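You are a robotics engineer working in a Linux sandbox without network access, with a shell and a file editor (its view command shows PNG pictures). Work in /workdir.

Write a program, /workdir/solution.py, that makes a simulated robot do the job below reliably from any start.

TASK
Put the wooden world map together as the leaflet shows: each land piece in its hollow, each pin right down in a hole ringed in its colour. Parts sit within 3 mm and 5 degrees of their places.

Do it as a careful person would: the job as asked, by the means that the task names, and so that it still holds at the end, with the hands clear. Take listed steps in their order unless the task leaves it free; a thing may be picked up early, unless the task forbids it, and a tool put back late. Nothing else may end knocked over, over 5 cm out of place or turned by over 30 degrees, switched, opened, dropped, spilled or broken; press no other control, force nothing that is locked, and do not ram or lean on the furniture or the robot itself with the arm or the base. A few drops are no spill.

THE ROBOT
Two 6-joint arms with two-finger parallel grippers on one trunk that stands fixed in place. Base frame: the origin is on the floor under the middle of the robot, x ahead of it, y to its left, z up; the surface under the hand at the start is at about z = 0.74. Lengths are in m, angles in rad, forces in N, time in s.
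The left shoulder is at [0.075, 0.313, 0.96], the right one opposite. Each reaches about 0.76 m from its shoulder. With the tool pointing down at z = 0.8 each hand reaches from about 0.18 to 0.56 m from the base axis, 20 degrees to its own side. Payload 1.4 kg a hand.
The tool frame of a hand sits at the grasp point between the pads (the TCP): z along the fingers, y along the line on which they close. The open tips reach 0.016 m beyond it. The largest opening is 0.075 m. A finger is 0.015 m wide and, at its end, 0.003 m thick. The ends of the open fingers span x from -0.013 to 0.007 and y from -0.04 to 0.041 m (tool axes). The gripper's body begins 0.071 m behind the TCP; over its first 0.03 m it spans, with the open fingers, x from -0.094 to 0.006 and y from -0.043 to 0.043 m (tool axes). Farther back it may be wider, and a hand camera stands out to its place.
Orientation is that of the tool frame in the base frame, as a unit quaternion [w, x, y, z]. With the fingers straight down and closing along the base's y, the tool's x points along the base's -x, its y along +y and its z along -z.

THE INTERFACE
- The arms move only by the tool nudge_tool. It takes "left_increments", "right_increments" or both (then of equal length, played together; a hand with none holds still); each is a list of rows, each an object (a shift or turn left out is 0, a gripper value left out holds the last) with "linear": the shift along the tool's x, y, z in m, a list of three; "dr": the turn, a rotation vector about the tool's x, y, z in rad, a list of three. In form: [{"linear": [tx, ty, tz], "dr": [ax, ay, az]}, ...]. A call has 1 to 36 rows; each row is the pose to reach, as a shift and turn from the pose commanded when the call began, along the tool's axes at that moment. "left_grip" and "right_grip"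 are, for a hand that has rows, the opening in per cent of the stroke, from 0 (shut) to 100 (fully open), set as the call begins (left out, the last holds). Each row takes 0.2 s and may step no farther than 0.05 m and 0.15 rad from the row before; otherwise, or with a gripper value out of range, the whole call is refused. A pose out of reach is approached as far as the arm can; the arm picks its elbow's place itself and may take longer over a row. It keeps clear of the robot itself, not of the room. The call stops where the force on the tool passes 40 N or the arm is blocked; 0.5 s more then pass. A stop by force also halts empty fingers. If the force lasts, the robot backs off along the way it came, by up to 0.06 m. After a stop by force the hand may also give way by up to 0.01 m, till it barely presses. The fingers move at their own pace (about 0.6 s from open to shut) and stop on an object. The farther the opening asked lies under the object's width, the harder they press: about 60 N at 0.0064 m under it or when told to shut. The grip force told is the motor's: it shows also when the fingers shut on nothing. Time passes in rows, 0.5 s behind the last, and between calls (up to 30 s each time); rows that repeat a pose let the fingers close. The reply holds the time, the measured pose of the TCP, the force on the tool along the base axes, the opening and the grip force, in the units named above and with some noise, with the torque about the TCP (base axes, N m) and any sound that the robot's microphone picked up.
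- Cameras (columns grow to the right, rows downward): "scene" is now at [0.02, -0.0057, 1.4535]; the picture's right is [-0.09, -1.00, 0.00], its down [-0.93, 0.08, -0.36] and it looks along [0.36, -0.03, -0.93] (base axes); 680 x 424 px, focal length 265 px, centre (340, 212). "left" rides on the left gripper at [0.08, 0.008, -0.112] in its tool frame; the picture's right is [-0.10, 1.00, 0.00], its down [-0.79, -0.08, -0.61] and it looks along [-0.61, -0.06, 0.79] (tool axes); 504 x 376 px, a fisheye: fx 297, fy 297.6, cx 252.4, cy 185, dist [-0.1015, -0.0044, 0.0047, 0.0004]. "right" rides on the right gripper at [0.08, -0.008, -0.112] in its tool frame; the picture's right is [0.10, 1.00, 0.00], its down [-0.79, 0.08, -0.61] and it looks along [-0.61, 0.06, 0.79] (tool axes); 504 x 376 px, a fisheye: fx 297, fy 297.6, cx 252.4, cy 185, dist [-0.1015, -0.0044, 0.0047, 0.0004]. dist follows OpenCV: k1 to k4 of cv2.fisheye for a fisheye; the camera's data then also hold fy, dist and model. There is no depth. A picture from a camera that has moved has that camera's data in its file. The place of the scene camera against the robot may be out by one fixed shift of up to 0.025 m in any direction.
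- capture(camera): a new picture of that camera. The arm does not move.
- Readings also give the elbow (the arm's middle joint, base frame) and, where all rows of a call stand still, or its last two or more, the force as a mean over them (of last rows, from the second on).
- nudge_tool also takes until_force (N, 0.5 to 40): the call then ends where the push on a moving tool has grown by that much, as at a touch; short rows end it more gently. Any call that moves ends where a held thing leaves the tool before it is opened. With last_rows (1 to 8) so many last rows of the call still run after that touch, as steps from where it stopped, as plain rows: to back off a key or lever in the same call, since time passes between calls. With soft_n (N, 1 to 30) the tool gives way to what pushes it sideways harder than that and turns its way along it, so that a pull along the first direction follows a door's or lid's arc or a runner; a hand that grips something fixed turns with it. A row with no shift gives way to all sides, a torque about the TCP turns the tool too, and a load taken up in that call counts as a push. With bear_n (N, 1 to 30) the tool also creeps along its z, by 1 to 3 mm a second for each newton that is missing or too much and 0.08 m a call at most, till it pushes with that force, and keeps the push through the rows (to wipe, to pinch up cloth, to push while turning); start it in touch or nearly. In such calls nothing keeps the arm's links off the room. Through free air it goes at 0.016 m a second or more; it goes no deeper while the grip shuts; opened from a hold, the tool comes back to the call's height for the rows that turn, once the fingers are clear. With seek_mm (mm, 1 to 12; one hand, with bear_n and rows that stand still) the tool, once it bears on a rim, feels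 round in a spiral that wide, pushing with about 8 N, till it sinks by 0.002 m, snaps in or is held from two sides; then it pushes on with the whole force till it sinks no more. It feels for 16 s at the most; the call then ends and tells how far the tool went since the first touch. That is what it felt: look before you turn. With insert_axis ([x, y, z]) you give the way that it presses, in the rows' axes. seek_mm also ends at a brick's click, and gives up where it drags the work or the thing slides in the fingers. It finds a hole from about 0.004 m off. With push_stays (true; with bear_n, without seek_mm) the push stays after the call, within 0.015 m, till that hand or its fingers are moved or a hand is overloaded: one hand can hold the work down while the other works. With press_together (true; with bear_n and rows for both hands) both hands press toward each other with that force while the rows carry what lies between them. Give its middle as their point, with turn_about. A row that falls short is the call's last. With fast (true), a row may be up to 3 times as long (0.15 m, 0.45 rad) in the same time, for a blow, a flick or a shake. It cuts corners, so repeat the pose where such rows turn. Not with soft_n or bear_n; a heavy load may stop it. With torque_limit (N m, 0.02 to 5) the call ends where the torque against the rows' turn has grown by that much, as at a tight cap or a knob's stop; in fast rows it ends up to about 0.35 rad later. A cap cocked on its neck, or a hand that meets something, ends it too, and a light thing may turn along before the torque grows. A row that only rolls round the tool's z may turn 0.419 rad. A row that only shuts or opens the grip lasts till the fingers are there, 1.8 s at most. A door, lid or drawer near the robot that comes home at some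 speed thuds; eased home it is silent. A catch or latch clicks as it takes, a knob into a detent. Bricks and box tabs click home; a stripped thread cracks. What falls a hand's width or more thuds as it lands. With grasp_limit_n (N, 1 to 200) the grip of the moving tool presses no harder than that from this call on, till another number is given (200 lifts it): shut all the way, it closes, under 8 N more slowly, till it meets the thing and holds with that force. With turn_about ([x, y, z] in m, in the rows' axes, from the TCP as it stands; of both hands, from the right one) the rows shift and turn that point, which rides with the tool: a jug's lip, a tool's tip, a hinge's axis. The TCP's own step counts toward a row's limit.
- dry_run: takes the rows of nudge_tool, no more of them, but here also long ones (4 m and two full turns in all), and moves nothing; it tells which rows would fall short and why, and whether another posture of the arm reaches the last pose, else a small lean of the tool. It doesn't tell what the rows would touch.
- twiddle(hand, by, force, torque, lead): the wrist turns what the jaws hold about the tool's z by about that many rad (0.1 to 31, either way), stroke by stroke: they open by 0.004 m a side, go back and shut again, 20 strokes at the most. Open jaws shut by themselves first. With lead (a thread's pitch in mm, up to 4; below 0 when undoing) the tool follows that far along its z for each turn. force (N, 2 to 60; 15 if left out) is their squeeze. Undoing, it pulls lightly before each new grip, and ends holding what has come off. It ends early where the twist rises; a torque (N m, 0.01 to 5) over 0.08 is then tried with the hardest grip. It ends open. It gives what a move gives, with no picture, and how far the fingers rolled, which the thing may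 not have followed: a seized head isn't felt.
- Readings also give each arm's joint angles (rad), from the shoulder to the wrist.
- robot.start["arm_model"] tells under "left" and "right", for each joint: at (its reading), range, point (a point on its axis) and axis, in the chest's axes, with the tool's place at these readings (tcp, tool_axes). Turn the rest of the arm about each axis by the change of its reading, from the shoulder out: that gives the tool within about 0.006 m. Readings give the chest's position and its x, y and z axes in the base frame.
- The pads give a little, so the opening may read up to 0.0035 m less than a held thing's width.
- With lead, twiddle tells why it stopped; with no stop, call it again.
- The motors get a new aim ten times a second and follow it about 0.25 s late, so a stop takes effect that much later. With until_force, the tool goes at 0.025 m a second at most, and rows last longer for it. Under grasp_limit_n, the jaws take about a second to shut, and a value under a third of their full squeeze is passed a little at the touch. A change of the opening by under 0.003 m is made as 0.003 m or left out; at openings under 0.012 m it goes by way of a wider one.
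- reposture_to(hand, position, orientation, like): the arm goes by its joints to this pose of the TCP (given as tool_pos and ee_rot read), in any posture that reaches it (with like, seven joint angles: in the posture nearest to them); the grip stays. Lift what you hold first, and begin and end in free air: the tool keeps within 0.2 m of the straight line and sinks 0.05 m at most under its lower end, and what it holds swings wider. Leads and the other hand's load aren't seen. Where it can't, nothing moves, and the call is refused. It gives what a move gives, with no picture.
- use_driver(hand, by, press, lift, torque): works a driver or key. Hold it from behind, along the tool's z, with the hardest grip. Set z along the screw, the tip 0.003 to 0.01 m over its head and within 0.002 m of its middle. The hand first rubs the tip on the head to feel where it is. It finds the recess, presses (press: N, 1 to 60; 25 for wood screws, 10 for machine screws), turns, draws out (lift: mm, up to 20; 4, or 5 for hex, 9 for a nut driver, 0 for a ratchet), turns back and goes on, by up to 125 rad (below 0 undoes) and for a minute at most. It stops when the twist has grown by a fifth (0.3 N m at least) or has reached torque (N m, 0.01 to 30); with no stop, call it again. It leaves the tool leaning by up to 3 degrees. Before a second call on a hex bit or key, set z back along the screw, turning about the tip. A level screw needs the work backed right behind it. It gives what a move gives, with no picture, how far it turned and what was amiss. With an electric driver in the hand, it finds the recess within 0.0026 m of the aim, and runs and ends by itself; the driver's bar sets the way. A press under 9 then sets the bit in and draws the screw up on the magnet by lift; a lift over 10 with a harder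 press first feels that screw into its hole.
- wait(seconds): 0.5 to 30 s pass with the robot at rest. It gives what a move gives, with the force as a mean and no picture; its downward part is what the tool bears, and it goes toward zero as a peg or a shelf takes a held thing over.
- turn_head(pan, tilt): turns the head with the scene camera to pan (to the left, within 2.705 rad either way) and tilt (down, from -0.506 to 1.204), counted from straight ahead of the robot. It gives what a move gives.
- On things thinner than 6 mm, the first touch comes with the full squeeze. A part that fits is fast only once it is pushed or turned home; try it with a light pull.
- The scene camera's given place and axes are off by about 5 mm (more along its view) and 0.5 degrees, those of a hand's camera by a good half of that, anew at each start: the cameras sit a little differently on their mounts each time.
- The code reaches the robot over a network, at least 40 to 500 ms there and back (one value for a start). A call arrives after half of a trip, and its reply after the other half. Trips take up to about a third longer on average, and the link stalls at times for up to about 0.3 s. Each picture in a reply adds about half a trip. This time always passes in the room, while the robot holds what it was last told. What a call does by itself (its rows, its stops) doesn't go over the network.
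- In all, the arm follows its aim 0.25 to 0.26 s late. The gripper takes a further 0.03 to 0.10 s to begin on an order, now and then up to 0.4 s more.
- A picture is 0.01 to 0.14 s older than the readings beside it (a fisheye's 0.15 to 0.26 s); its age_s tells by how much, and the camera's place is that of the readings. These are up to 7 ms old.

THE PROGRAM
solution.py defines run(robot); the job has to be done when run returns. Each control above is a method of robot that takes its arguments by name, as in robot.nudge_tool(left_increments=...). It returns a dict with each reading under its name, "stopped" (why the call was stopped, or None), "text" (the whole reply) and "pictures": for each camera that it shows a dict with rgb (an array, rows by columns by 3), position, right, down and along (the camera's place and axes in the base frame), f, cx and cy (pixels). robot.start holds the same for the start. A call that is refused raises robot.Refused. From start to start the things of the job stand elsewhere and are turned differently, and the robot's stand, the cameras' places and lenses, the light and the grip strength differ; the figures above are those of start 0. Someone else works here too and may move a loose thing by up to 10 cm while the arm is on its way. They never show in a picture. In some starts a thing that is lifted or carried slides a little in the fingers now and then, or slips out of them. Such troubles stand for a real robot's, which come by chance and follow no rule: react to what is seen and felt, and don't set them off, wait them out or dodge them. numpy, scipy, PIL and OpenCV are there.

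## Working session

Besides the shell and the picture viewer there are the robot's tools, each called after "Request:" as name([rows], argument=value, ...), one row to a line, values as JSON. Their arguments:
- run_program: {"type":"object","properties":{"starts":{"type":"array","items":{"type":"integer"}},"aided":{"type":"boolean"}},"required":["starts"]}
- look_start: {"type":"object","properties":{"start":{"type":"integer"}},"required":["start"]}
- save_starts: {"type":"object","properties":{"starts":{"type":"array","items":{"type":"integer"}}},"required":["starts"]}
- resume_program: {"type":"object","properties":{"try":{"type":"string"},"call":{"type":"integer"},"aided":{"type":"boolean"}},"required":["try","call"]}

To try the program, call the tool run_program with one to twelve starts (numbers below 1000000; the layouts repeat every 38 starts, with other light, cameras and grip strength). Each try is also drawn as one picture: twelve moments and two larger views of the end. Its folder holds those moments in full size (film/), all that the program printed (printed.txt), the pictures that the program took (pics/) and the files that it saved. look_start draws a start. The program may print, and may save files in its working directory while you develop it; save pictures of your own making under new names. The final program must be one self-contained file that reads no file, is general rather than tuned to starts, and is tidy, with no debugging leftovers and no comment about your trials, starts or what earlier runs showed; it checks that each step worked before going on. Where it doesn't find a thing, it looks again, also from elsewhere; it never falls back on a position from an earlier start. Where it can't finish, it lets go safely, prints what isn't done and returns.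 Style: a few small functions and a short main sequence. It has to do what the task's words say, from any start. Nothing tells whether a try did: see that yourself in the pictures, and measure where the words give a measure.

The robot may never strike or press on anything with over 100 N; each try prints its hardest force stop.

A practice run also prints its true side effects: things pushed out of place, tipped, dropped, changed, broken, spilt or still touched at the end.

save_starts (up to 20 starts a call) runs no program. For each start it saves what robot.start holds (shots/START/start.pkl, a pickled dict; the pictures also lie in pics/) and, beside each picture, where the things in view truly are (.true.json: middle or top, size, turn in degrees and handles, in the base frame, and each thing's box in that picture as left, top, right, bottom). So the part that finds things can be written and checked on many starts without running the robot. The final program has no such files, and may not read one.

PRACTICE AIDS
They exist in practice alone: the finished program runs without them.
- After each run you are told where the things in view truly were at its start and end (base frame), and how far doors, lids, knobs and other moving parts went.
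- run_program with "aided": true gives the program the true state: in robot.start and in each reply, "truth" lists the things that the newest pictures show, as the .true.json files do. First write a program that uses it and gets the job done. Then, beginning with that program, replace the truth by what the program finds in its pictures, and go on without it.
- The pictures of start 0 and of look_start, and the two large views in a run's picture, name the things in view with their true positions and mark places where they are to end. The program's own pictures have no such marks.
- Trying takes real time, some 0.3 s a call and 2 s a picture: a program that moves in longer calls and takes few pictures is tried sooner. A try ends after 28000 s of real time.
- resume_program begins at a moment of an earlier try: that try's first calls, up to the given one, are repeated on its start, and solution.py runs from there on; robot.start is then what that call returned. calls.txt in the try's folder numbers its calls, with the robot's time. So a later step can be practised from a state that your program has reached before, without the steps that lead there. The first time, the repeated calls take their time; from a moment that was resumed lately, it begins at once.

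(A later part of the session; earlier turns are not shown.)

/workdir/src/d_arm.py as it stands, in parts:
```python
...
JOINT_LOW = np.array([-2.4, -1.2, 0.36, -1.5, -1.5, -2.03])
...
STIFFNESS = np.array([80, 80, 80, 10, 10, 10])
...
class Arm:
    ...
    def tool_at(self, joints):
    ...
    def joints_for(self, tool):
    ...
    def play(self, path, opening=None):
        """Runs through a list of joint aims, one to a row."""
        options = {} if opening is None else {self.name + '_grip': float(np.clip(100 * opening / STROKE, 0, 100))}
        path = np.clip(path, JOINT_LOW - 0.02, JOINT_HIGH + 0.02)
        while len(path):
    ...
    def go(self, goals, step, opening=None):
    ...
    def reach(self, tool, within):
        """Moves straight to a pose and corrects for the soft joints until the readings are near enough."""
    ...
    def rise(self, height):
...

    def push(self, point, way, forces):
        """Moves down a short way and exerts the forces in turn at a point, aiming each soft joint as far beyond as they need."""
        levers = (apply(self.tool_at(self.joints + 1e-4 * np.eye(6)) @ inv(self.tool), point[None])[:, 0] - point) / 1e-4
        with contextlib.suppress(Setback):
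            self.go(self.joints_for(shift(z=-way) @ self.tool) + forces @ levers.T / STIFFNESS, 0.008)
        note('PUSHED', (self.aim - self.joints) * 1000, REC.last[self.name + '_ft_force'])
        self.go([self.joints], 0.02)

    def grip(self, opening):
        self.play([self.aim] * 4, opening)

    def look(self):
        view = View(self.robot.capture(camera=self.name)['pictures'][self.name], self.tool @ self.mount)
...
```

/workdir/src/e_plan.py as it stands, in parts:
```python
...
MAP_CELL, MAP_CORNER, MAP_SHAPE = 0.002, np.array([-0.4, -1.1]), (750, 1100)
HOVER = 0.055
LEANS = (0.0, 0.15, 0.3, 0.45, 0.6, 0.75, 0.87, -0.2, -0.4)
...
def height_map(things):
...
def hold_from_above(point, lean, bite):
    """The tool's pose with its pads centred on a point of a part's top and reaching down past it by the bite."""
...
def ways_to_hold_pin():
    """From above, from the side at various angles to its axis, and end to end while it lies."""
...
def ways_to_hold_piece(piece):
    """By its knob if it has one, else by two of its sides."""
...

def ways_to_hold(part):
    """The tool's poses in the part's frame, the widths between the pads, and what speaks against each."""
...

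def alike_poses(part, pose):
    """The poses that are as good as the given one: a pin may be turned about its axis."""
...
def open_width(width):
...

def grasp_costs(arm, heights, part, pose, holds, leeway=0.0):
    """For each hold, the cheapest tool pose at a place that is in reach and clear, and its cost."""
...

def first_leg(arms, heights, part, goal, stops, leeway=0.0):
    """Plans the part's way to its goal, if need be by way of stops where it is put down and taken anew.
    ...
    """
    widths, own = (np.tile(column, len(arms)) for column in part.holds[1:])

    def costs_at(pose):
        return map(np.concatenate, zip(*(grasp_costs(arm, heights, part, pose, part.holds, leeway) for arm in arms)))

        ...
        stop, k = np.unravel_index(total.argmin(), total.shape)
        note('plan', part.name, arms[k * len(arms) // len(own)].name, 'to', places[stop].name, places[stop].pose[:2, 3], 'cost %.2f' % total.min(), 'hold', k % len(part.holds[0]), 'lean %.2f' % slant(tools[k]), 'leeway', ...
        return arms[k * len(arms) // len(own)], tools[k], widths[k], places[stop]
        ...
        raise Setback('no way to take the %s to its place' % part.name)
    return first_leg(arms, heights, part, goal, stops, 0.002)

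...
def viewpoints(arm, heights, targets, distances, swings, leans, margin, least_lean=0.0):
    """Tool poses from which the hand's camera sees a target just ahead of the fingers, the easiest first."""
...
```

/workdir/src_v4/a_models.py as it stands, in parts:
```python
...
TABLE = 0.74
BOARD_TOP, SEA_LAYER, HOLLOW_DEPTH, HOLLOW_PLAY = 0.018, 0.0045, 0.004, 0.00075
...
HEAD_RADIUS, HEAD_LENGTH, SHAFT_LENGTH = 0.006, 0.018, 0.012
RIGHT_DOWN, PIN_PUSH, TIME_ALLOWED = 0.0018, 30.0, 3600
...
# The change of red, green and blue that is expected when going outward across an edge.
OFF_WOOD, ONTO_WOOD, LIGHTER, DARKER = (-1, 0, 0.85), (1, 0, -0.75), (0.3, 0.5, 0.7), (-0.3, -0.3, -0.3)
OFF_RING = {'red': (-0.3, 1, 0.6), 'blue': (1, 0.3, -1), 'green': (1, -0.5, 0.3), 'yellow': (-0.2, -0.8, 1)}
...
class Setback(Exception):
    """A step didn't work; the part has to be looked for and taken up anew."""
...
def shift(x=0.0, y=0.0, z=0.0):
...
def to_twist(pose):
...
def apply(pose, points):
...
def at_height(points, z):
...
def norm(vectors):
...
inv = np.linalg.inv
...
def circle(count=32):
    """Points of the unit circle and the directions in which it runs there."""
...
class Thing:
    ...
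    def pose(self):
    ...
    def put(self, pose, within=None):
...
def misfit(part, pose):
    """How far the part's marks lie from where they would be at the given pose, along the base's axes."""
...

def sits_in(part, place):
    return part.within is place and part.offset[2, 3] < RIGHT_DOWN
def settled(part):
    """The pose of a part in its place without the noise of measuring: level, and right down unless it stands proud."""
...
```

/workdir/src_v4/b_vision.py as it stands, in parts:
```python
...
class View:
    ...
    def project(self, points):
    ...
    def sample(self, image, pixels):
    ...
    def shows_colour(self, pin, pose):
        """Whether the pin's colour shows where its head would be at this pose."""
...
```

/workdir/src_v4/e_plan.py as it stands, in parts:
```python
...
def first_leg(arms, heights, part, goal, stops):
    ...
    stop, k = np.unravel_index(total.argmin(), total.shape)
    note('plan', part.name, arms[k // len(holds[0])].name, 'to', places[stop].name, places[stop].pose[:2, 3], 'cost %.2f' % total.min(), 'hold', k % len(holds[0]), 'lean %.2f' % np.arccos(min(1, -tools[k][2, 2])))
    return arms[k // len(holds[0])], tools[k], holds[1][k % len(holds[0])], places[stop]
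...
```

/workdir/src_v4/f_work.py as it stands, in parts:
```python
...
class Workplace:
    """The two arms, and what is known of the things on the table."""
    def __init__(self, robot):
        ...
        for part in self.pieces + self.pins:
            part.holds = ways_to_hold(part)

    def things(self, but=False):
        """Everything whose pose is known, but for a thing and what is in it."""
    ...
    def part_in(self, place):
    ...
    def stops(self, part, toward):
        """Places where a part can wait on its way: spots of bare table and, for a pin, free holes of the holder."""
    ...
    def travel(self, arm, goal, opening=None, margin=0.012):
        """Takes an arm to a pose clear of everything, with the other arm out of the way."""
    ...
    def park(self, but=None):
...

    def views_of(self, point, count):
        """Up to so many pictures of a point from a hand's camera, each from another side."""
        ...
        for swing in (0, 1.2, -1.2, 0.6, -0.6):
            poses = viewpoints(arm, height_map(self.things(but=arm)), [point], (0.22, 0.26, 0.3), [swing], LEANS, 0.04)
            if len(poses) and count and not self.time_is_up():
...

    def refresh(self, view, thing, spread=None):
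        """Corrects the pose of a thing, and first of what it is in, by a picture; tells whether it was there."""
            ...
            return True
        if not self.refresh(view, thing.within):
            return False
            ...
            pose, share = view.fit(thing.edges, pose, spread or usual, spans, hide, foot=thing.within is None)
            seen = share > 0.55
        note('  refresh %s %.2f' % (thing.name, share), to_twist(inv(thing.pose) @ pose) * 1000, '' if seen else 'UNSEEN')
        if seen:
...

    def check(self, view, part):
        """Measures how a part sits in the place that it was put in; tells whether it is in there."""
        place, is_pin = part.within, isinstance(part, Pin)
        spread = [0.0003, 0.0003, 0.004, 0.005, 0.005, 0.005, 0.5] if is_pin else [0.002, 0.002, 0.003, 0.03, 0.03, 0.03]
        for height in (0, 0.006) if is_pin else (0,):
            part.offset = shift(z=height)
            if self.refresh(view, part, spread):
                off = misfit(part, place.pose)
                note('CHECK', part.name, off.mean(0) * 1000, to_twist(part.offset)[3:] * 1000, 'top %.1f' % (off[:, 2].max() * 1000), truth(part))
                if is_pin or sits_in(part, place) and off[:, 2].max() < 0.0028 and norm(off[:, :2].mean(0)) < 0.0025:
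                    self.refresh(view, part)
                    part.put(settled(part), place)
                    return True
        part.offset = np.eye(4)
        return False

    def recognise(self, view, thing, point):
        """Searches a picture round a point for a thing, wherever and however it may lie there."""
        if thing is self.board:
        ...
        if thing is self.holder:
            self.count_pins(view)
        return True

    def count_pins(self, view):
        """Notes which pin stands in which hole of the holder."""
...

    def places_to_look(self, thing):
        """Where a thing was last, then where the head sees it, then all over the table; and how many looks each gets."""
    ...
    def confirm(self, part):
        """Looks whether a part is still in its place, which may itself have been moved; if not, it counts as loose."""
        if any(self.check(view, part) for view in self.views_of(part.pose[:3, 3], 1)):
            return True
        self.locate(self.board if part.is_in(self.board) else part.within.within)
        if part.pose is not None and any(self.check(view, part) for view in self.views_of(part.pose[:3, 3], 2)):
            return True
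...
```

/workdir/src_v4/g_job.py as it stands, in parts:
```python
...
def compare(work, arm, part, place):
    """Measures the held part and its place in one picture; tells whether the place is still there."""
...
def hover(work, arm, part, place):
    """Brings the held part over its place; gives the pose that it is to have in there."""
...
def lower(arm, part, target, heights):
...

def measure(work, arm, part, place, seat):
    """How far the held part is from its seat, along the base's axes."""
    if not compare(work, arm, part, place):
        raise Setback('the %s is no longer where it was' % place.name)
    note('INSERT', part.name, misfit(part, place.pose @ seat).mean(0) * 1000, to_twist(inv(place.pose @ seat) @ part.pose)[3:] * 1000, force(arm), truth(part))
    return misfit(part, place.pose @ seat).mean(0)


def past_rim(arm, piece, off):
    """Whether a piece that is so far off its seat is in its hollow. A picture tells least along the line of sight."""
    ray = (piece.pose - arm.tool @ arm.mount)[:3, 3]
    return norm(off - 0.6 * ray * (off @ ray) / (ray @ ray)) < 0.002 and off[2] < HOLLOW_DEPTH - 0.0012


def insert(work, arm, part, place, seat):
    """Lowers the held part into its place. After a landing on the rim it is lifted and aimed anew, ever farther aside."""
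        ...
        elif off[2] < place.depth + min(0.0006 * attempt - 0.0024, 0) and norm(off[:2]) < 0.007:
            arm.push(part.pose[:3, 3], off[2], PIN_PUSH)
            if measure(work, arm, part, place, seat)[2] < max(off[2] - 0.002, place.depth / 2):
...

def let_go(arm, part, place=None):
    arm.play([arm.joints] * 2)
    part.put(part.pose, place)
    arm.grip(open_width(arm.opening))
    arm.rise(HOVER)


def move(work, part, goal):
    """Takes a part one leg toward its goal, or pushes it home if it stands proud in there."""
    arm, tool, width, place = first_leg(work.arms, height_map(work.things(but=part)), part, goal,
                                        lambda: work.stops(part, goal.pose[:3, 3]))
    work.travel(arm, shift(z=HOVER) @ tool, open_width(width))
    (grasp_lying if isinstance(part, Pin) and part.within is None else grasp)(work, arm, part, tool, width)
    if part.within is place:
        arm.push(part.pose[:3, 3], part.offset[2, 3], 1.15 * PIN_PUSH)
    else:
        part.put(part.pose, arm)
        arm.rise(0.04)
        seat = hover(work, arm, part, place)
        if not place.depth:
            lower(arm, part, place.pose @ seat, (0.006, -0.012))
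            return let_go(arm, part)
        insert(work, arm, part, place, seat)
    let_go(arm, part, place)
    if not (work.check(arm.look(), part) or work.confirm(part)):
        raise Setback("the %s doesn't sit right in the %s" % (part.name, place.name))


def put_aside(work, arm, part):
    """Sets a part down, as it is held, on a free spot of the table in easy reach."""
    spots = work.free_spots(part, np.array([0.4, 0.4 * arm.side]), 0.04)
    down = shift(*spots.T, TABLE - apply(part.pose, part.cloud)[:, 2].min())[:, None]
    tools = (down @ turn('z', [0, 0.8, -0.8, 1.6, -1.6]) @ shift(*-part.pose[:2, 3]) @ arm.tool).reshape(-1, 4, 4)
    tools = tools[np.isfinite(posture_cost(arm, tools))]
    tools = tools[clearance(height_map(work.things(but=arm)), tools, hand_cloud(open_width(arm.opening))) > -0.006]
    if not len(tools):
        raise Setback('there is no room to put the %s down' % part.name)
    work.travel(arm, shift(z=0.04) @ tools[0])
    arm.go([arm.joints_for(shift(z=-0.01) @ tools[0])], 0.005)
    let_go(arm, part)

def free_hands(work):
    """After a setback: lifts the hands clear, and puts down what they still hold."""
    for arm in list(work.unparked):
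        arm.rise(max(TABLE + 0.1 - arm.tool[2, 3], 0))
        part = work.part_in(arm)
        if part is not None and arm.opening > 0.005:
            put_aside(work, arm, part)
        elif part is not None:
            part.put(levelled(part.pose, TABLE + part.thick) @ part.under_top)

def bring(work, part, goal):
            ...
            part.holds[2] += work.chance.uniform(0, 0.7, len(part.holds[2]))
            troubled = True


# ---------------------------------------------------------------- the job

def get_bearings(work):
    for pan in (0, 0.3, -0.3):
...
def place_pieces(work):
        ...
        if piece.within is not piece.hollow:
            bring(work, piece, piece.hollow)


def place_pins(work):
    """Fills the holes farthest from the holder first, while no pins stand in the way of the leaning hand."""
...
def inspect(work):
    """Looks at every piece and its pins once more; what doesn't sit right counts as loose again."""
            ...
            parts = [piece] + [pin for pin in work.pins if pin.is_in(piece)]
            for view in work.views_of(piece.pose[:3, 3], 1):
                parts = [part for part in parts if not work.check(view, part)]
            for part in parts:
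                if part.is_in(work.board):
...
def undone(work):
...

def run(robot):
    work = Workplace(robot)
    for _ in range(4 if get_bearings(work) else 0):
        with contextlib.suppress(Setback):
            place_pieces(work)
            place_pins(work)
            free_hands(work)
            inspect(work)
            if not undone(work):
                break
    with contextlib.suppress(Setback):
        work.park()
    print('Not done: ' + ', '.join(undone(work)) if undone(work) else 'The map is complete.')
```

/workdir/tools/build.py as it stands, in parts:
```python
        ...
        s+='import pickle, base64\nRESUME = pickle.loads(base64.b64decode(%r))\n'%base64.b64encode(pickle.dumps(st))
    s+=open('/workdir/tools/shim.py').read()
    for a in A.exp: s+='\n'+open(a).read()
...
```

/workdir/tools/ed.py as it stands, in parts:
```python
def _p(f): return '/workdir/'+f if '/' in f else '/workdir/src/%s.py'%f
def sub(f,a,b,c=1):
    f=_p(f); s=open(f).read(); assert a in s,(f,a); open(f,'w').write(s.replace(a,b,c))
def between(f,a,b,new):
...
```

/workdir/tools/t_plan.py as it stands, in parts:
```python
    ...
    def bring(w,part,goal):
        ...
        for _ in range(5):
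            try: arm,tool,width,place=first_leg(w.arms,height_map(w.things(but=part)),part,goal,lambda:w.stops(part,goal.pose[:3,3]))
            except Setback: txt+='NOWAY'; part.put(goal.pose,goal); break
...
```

View /workdir/v/m.png

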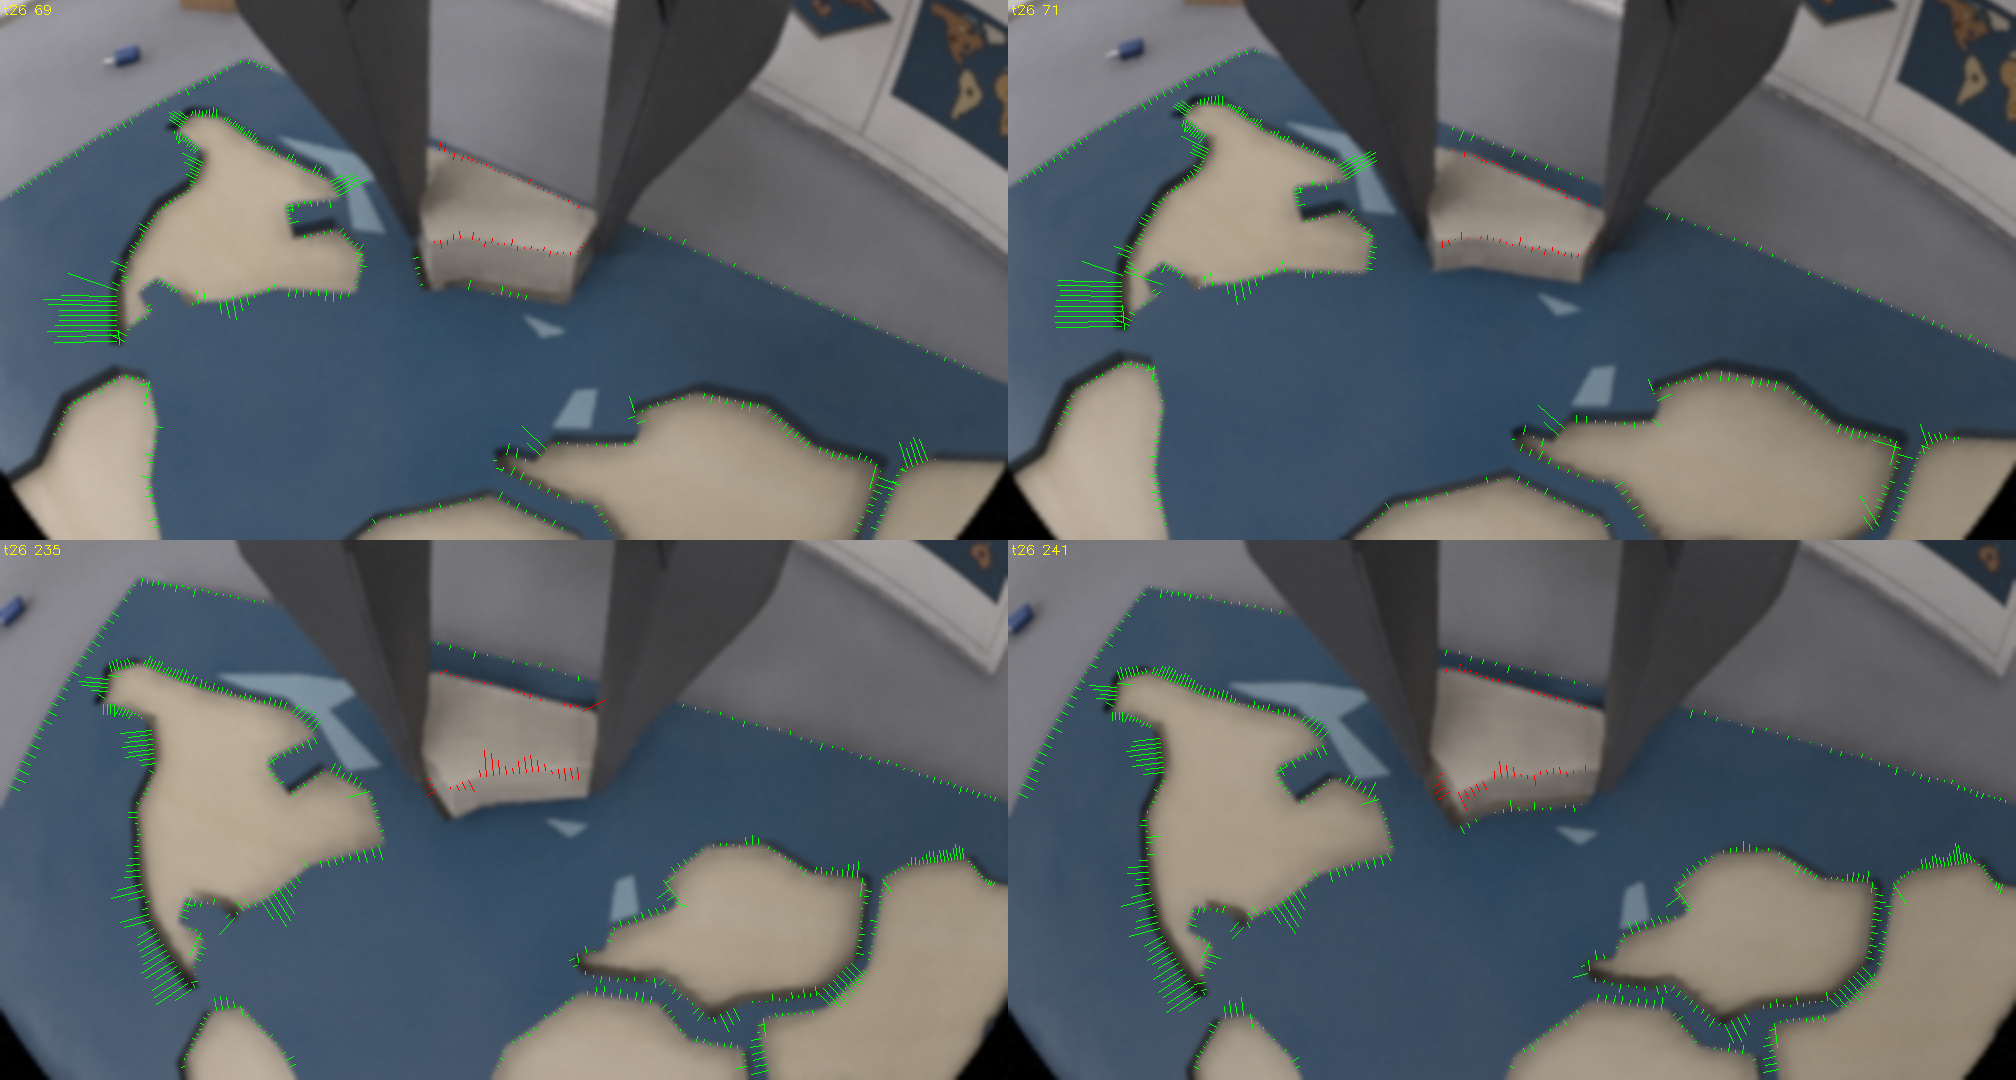

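```bash
cd /workdir && cat > /tmp/e3.py <<'E'
import sys; sys.path.insert(0,'/workdir/tools')
from ed import *
f='a_models'
sub(f,'def sits_in(','''def apparent(off, ray):
    """A misfit less most of its share along the line of sight, of which a picture tells least."""
    return off - 0.65 * ray * (off.mean(0) @ ray) / (ray @ ray)


def sits_in(''')
sub(f,"OFF_WOOD, ONTO_WOOD, LIGHTER, DARKER = (-1, 0, 0.85), (1, 0, -0.75), (0.3, 0.5, 0.7), (-0.3, -0.3, -0.3)","OFF_WOOD, ONTO_WOOD, DARKER = (-1, 0, 0.85), (1, 0, -0.75), (-0.3, -0.3, -0.3)")
f='e_plan'
sub(f,"def first_leg(arms, heights, part, goal, stops, leeway=0.0):","def first_leg(arms, heights, part, holds, goal, stops=list, leeway=0.0):")
sub(f,"part.holds[1:]","holds[1:]"); sub(f,"pose, part.holds, leeway","pose, holds, leeway"); sub(f,"len(part.holds[0])","len(holds[0])")
sub(f,"first_leg(arms, heights, part, goal, stops, 0.002)","first_leg(arms, heights, part, holds, goal, stops, 0.002)")
between(f,'def ways_to_hold(part)','def alike_poses','''def ways_to_press():
    """With a corner of the shut fingertips on the middle of a pin's head."""
    return [(hold_from_above(np.array([0, 0, HEAD_LENGTH]), lean, 0.0006), 0.0, 0.0) for lean in LEANS if lean > 0]


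def columns(holds):
    """The tool's poses in the part's frame, the widths between the pads, and what speaks against each."""
    return [np.array(column) for column in zip(*holds)]


''')
f='f_work'
sub(f,"part.holds = ways_to_hold(part)","part.holds = columns(ways_to_hold_pin() if part in self.pins else ways_to_hold_piece(part))")
sub(f,"def views_of(self, point, count):","def views_of(self, point, count, least_lean=0.0):")
sub(f,"poses = viewpoints(arm, height_map(self.things(but=arm)), [point], (0.22, 0.26, 0.3), [swing], LEANS, 0.04)",
      "heights = height_map(self.things(but=arm))\n            poses = viewpoints(arm, heights, [point], (0.22, 0.26, 0.3), [swing], LEANS, 0.035, least_lean)")
sub(f,"def refresh(self, view, thing, spread=None):","def refresh(self, view, thing, spread=None, least_share=0.55):")
sub(f,"if not self.refresh(view, thing.within):","if not self.refresh(view, thing.within, least_share=0.25 if thing in self.pieces else least_share):")
sub(f,"            seen = share > 0.55\n","            seen = share > least_share\n")
between(f,'    def check(','    def recognise','''    def check(self, view, part):
        """Measures how a part sits in the place that it was put in; tells whether it is in there."""
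        place, is_pin = part.within, isinstance(part, Pin)
        spread = [0.0003, 0.0003, 0.004, 0.005, 0.005, 0.005, 0.5] if is_pin else [0.002, 0.002, 0.003, 0.03, 0.03, 0.03, 0.2]
        for height in (0, 0.006) if is_pin else (0,):
            part.offset = shift(z=height)
            if self.refresh(view, part, spread):
                off = apparent(misfit(part, place.pose), (part.pose - view.pose)[:3, 3])
                note('CHECK', part.name, misfit(part, place.pose).mean(0) * 1000, 'app %.1f top %.1f' % (norm(off.mean(0)) * 1000, off[:, 2].max() * 1000), 'ang %.0f' % np.degrees(np.arccos(-(part.pose - view.pose)[2, 3] / norm((part.pose - view.pose)[:3, 3]))), truth(part))
                if is_pin or norm(off.mean(0)) < 0.0021 and off[:, 2].max() < 0.0026:
                    part.offset[2, 3] *= is_pin
                    self.refresh(view, part)
                    part.put(settled(part), place)
                    return True
        part.offset = np.eye(4)
        return False

''')
sub(f,"            self.count_pins(view)\n","            self.count_pins(view, thing)\n")
between(f,'    def count_pins(','    def places_to_look','''    def count_pins(self, view, slab):
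        """Notes which pin stands in which hole of the holder or of a piece."""
        for hole in slab.holes:
            known = self.part_in(hole)
            if view.sample(view.blind, view.project(apply(hole.pose, self.pins[0].cloud))[None]).mean() > 0.3:
                continue
            if known is not None and slab is self.holder and not view.shows_colour(known, hole.pose):
                known.put(None)
            for pin in self.pins:
                missing = pin.pose is None and hole.colour in (pin.colour, None)
                if missing and self.part_in(hole) is None and view.shows_colour(pin, hole.pose):
                    pin.put(hole.pose, hole)
        note('pins', [self.part_in(hole) and self.part_in(hole).colour for hole in slab.holes])

''')
sub(f,"self.views_of(part.pose[:3, 3], 1))","self.views_of(part.pose[:3, 3], 2, SIDE_LOOK))")
sub(f,"self.views_of(part.pose[:3, 3], 2))","self.views_of(part.pose[:3, 3], 3, SIDE_LOOK))")
sub('e_plan',"HOVER = 0.055","HOVER, SIDE_LOOK = 0.055, 0.45")
f='g_job'
between(f,'def measure(','def insert(','''def measure(work, arm, part, place, seat):
    """How far the held part is from its seat, along the base's axes."""
    compare(work, arm, part, place)
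    note('INSERT', part.name, misfit(part, place.pose @ seat).mean(0) * 1000, to_twist(inv(place.pose @ seat) @ part.pose)[3:] * 1000, force(arm), truth(part))
    return misfit(part, place.pose @ seat).mean(0)


def past_rim(arm, piece, off):
    """Whether a piece that is so far off its seat is in its hollow."""
    ray = (piece.pose - arm.tool @ arm.mount)[:3, 3]
    return norm(apparent(off[None], ray))[0] < 0.002 and off[2] < HOLLOW_DEPTH - 0.0012


''')
sub(f,"arm.push(part.pose[:3, 3], off[2], PIN_PUSH)","arm.push(part.pose[:3, 3], off[2], np.array([[0, 0, -PIN_PUSH]]))")
between(f,'def let_go(','def put_aside(','''def let_go(arm, part, place=None):
    part.put(part.pose, place)
    arm.play([arm.joints] * 2)
    arm.grip(open_width(arm.opening))
    arm.rise(HOVER)


def carry(work, part, goal):
    """Takes a part one leg toward its goal."""
    arm, tool, width, place = first_leg(work.arms, height_map(work.things(but=part)), part, part.holds, goal,
                                        lambda: work.stops(part, goal.pose[:3, 3]))
    work.travel(arm, shift(z=HOVER) @ tool, open_width(width))
    (grasp_lying if isinstance(part, Pin) and part.within is None else grasp)(work, arm, part, tool, width)
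    part.put(part.pose, arm)
    arm.rise(0.04)
    seat = hover(work, arm, part, place)
    if place.depth:
        insert(work, arm, part, place, seat)
    else:
        lower(arm, part, place.pose @ seat, (0.006, -0.012))
    let_go(arm, part, place if place.depth else None)


def press_home(work, pin):
    """Presses on a pin's head with the shut fingertips, rocking them a little so that it settles upright."""
    heights = height_map(work.things(but=pin))
    arm, tool, *_ = first_leg(work.arms, heights, pin, columns(ways_to_press()), pin.within)
    work.travel(arm, shift(z=0.03) @ tool, 0.0)
    before = pin.pose
    if work.refresh(arm.look(), pin.within):
        arm.reach(shift(*(pin.pose - before)[:3, 3] + [0, 0, 0.004]) @ tool, 0.0013)
        rocking = 7 * np.array([[0, 0], *circle(5)[0], [1, 0], [0, 0]])
        arm.push(pin.pose[:3, 3] + [0, 0, HEAD_LENGTH], 0.004 + pin.offset[2, 3], at_height(rocking, -PIN_PUSH))
        arm.rise(0.03)


def advance(work, part, goal):
    """Does the next thing that brings a part nearer to its goal, and looks whether it worked."""
    if part.within is not goal:
        carry(work, part, goal)
    if part.within in work.holes:
        part.put(settled(part), goal)
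        press_home(work, part)
    if part.within is not None and not work.confirm(part):
        raise Setback("the %s doesn't sit right" % part.name)


''')
sub(f,"                move(work, part, goal)","                advance(work, part, goal)")
sub(f,'''        arm.rise(max(TABLE + 0.1 - arm.tool[2, 3], 0))
        part = work.part_in(arm)
''','''        part = work.part_in(arm)
        if part is None:
            arm.grip(arm.opening + 0.006)
        arm.rise(max(TABLE + 0.1 - arm.tool[2, 3], 0))
''')
sub(f,'''            for view in work.views_of(piece.pose[:3, 3], 1):
                parts = [part for part in parts if not work.check(view, part)]
''','''            for view in work.views_of(piece.pose[:3, 3], 1, SIDE_LOOK):
                parts = [part for part in parts if not work.check(view, part)]
                work.count_pins(view, piece)
''')
sub(f,'''            troubled = True


''','''            troubled = True
    if isinstance(part, Pin) and part.within is None:
        part.put(None)


''')
between(f,'def run(robot)',None,'''def run(robot):
    work = Workplace(robot)
    for attempt in range(4 if get_bearings(work) else 0):
        with contextlib.suppress(Setback):
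            if place_pieces(work) or attempt:
                place_pins(work)
            free_hands(work)
            inspect(work)
            if not undone(work):
                break
    with contextlib.suppress(Setback):
        work.park()
    print('Not done: ' + ', '.join(undone(work)) if undone(work) else 'The map is complete.')
''')
sub(f,'''            bring(work, piece, piece.hollow)
''','''            bring(work, piece, piece.hollow)
    return all(piece.within is piece.hollow for piece in work.pieces)
''')
between('d_arm','    def push(','    def grip(','''    def push(self, point, way, forces):
        """Moves down a short way and exerts the forces in turn, aiming each soft joint as far beyond as they need."""
        levers = (apply(self.tool_at(self.joints + 1e-4 * np.eye(6)) @ inv(self.tool), point[None])[:, 0] - point) / 1e-4
        aims = self.joints_for(shift(z=-way) @ self.tool) + forces @ levers.T / STIFFNESS
        with contextlib.suppress(Setback):
            self.go(aims[:1], 0.008)
            self.go(aims[1:], 0.025)
        note('PUSHED', (self.aim - self.joints) * 1000, REC.last[self.name + '_ft_force'])
        with contextlib.suppress(Setback):
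            self.go([self.joints], 0.02)

''')
sub('d_arm',"path = np.clip(path, JOINT_LOW","path = np.clip(np.reshape(path, (-1, 6)), JOINT_LOW")
sub('tools/t_plan.py',"part,goal,lambda","part,part.holds,goal,lambda")
E
python /tmp/e3.py && python tools/build.py --calls 900 --setbacks 6 && python tools/t_plan.py 26
```

```text
1601 lines
26 4s Sou:L23>23s L0>0 | blu/Aus:L0>0s L45>45 | gre/Asi:L40>40
```

Request:
run_program(starts=[26,7,9,22], aided=true)

```text
start 26: the program ran to its end; ended at 1325 s after 652 calls; force stops 0; side effects: none; picture: runs/023_start26/film.png
truly, at the start (base frame, m): map board middle [0.312, -0.169, 0.749], turned -89.0 degrees; north america piece middle [0.204, 0.166, 0.756], turned -83.0 degrees; south america piece middle [0.225, 0.302, 0.747], turned 68.0 degrees; greenland piece middle [0.429, 0.116, 0.747], turned -82.0 degrees; africa piece middle [0.389, -0.469, 0.756], turned -90.0 degrees; europe piece middle [0.402, -0.616, 0.747], turned -35.0 degrees; asia piece middle [0.221, -0.523, 0.756], turned -96.0 degrees; australia piece middle [0.511, -0.443, 0.747], turned 175.0 degrees; blue map pin middle [0.393, 0.183, 0.746], turned 57.0 degrees; green map pin middle [0.5, 0.205, 0.761], turned -75.0 degrees; red map pin middle [0.51, 0.171, 0.761], turned -75.0 degrees; yellow map pin middle [0.519, 0.136, 0.761], turned -75.0 degrees; blue map pin middle [0.526, 0.25, 0.761], turned -75.0 degrees; green map pin middle [0.535, 0.215, 0.761], turned -75.0 degrees; red map pin middle [0.545, 0.18, 0.761], turned -75.0 degrees; yellow map pin middle [0.554, 0.145, 0.761], turned -75.0 degrees
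truly, at the end (base frame, m): map board middle [0.312, -0.169, 0.749], turned -89.0 degrees; north america piece middle [0.349, -0.03, 0.77], turned -90.0 degrees; south america piece middle [0.26, -0.095, 0.761], turned -89.0 degrees; greenland piece middle [0.395, -0.108, 0.761], turned -89.0 degrees; africa piece middle [0.293, -0.183, 0.77], turned -89.0 degrees; europe piece middle [0.37, -0.191, 0.761], turned -89.0 degrees; asia piece middle [0.354, -0.288, 0.77], turned -89.0 degrees; australia piece middle [0.259, -0.32, 0.761], turned -89.0 degrees; blue map pin middle [0.345, -0.06, 0.771], turned -165.0 degrees; green map pin middle [0.273, -0.095, 0.771], turned -89.0 degrees; red map pin middle [0.346, -0.028, 0.771], turned -71.0 degrees; yellow map pin middle [0.268, -0.194, 0.771], turned -128.0 degrees; blue map pin middle [0.259, -0.321, 0.771], turned -140.0 degrees; green map pin middle [0.34, -0.292, 0.771], turned -127.0 degrees; red map pin middle [0.371, -0.206, 0.771], turned -118.0 degrees; yellow map pin middle [0.333, -0.253, 0.771], turned -117.0 degrees
                                                                                                                                                                                                                                                                                                                                                                                                                                                                                                                                                                                                                                                                                                                                                                                                                                                                                                                                                                                                                                                                                                                                                                                                                                                                                                                                              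                                                                                                                                                                                                                                                                                                                                                                                                                                                                                                                                                                                                                                                                                                                                                                                                                                                                                                                                                                                                                                                                                                                                                                                                         
real 2584 s, cpu 40 s, setbacks 3 undone []

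start 7: the program ran to its end; ended at 1338 s after 638 calls; force stops 0; side effects: none; picture: runs/023_start7/film.png
truly, at the start (base frame, m): map board middle [0.374, -0.057, 0.749], turned -94.0 degrees; north america piece middle [0.311, 0.27, 0.756], turned -92.0 degrees; south america piece middle [0.435, 0.315, 0.747], turned -82.0 degrees; greenland piece middle [0.46, 0.23, 0.747], turned -18.0 degrees; africa piece middle [0.44, -0.436, 0.756], turned 77.0 degrees; europe piece middle [0.306, -0.572, 0.747], turned 14.0 degrees; asia piece middle [0.259, -0.423, 0.756], turned -101.0 degrees; australia piece middle [0.564, -0.355, 0.747], turned 0.0 degrees; blue map pin middle [0.566, 0.309, 0.761], turned -103.0 degrees; green map pin middle [0.558, 0.274, 0.761], turned -103.0 degrees; red map pin middle [0.55, 0.239, 0.761], turned -103.0 degrees; yellow map pin middle [0.542, 0.204, 0.761], turned -103.0 degrees; blue map pin middle [0.601, 0.301, 0.761], turned -103.0 degrees; green map pin middle [0.593, 0.266, 0.761], turned -103.0 degrees; red map pin middle [0.585, 0.231, 0.761], turned -103.0 degrees; yellow map pin middle [0.627, 0.199, 0.746], turned -94.0 degrees
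truly, at the end (base frame, m): map board middle [0.374, -0.057, 0.749], turned -94.0 degrees; north america piece middle [0.423, 0.078, 0.77], turned -94.0 degrees; south america piece middle [0.329, 0.022, 0.761], turned -94.0 degrees; greenland piece middle [0.462, -0.003, 0.761], turned -95.0 degrees; africa piece middle [0.355, -0.069, 0.77], turned -94.0 degrees; europe piece middle [0.43, -0.083, 0.761], turned -94.0 degrees; asia piece middle [0.407, -0.178, 0.77], turned -94.0 degrees; australia piece middle [0.309, -0.203, 0.761], turned -93.0 degrees; blue map pin middle [0.309, -0.204, 0.771], turned -164.0 degrees; green map pin middle [0.392, -0.181, 0.771], turned -154.0 degrees; red map pin middle [0.431, -0.097, 0.771], turned -154.0 degrees; yellow map pin middle [0.389, -0.141, 0.771], turned -144.0 degrees; blue map pin middle [0.416, 0.049, 0.771], turned -146.0 degrees; green map pin middle [0.342, 0.021, 0.771], turned 103.0 degrees; red map pin middle [0.42, 0.08, 0.771], turned -7.0 degrees; yellow map pin middle [0.329, -0.078, 0.771], turned 120.0 degrees
                                                                                                                                                                                                                                                                                                                                                                                                                                                                                                                                                                                                                                                                                                                                                                                                                                                                                                                                                                                                                                                                                                                                                                                                                                                                                                                                                  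                                                                                                                                                                                                                                                                                                                                                                                                                                                                                                                                                                                                                                                                                                                                                                                                                                                                                                                                                                                                                                                                                                                                                                                                     
real 2958 s, cpu 35 s, setbacks 0 undone []

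start 9: the program ran to its end; ended at 997 s after 420 calls; force stops 0; side effects: none; picture: runs/023_start9/film.png
truly, at the start (base frame, m): map board middle [0.362, -0.128, 0.749], turned -93.0 degrees; north america piece middle [0.244, 0.255, 0.756], turned -93.0 degrees; south america piece middle [0.333, 0.38, 0.747], turned -101.0 degrees; greenland piece middle [0.405, 0.214, 0.747], turned 130.0 degrees; africa piece middle [0.364, -0.435, 0.756], turned -76.0 degrees; europe piece middle [0.546, -0.539, 0.747], turned -155.0 degrees; asia piece middle [0.229, -0.484, 0.756], turned -92.0 degrees; australia piece middle [0.533, -0.451, 0.747], turned -116.0 degrees; blue map pin middle [0.519, 0.252, 0.761], turned -82.0 degrees; green map pin middle [0.523, 0.216, 0.761], turned -82.0 degrees; yellow map pin middle [0.509, 0.148, 0.746], turned 6.0 degrees; map leaflet middle [0.637, -0.143, 0.873], turned -98.0 degrees; pin holder middle [0.544, 0.201, 0.749], turned -82.0 degrees
truly, at the end (base frame, m): map board middle [0.362, -0.128, 0.749], turned -93.0 degrees; north america piece middle [0.409, 0.009, 0.77], turned -93.0 degrees; south america piece middle [0.316, -0.05, 0.761], turned -93.0 degrees; greenland piece middle [0.449, -0.072, 0.761], turned -93.0 degrees; africa piece middle [0.344, -0.139, 0.77], turned -93.0 degrees; europe piece middle [0.42, -0.154, 0.761], turned -93.0 degrees; asia piece middle [0.397, -0.249, 0.77], turned -93.0 degrees; australia piece middle [0.3, -0.275, 0.761], turned -93.0 degrees; blue map pin middle [0.517, 0.251, 0.761], turned -83.0 degrees; green map pin middle [0.521, 0.216, 0.761], turned -82.0 degrees; red map pin middle [0.526, 0.18, 0.761], turned -82.0 degrees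; yellow map pin middle [0.508, 0.148, 0.746], turned 8.0 degrees; blue map pin middle [0.301, -0.276, 0.771], turned -144.0 degrees; green map pin middle [0.382, -0.252, 0.771], turned -134.0 degrees; red map pin middle [0.562, 0.185, 0.761], turned -82.0 degrees; yellow map pin middle [0.378, -0.213, 0.771], turned -125.0 degrees
                                                                                                                                                                                                                                                                                                                                                                                                                                                                                                                                                                                                                                                                                                                                                                                                                                                                                                                                                                                                                                                                                                                                                                                                                                                                                                                                                                                                                                                                                                                                                                                                                                                                                                                                                                                                                                                                                                                                                                                                                                                                                                                                                  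                                                                                                                                                                                                                  
real 1912 s, cpu 30 s, setbacks 6 undone ['the green pin of South America', 'the red pin of North America', 'the blue pin of North America', 'the blue pin of Australia', 'the red pin of Europe', 'the yellow pin of Africa']

start 22: the program ran to its end; ended at 1415 s after 617 calls; force stops 1, the hardest at 40 N; side effects: none; picture: runs/023_start22/film.png
truly, at the start (base frame, m): map board middle [0.311, -0.039, 0.749], turned -92.0 degrees; north america piece middle [0.226, 0.319, 0.756], turned -99.0 degrees; south america piece middle [0.293, 0.461, 0.747], turned 78.0 degrees; greenland piece middle [0.362, 0.283, 0.747], turned 159.0 degrees; africa piece middle [0.375, -0.361, 0.756], turned -81.0 degrees; europe piece middle [0.494, -0.54, 0.747], turned 105.0 degrees; asia piece middle [0.23, -0.451, 0.756], turned -88.0 degrees; australia piece middle [0.581, -0.34, 0.747], turned -102.0 degrees; blue map pin middle [0.465, 0.347, 0.761], turned -100.0 degrees; green map pin middle [0.459, 0.312, 0.761], turned -100.0 degrees; red map pin middle [0.453, 0.276, 0.761], turned -100.0 degrees; yellow map pin middle [0.407, 0.261, 0.746], turned -32.0 degrees; blue map pin middle [0.5, 0.341, 0.761], turned -100.0 degrees; green map pin middle [0.495, 0.306, 0.761], turned -100.0 degrees; red map pin middle [0.489, 0.27, 0.761], turned -100.0 degrees; yellow map pin middle [0.483, 0.235, 0.761], turned -100.0 degrees
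truly, at the end (base frame, m): map board middle [0.312, -0.039, 0.749], turned -92.0 degrees; north america piece middle [0.356, 0.098, 0.77], turned -92.0 degrees; south america piece middle [0.264, 0.038, 0.761], turned -92.0 degrees; greenland piece middle [0.397, 0.018, 0.761], turned -92.0 degrees; africa piece middle [0.293, -0.052, 0.77], turned -92.0 degrees; europe piece middle [0.368, -0.064, 0.761], turned -92.0 degrees; asia piece middle [0.348, -0.161, 0.77], turned -92.0 degrees; australia piece middle [0.25, -0.187, 0.761], turned -92.0 degrees; blue map pin middle [0.25, -0.187, 0.771], turned -173.0 degrees; green map pin middle [0.333, -0.164, 0.771], turned -153.0 degrees; yellow map pin middle [0.267, -0.062, 0.771], turned 142.0 degrees; blue map pin middle [0.35, 0.068, 0.771], turned -143.0 degrees; green map pin middle [0.276, 0.038, 0.771], turned -153.0 degrees; red map pin middle [0.353, 0.099, 0.771], turned -133.0 degrees; yellow map pin middle [0.329, -0.124, 0.771], turned -133.0 degrees
                                                                                                                                                                                                                                                                                                                                                                                                                                                                                                                                                                                                                                                                                                                                                                                                                                                                                                                                                                                                                                                                                                                                                                                                                                                                                                                                                                                                                  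                                                                                                                                                                                                                                                                                                                                                                                                                                                                                                                                                                                                                                                                                                                                                                                                                                                                                                                                                                                                                                                                                                                                     
real 2684 s, cpu 45 s, setbacks 2 undone []
```

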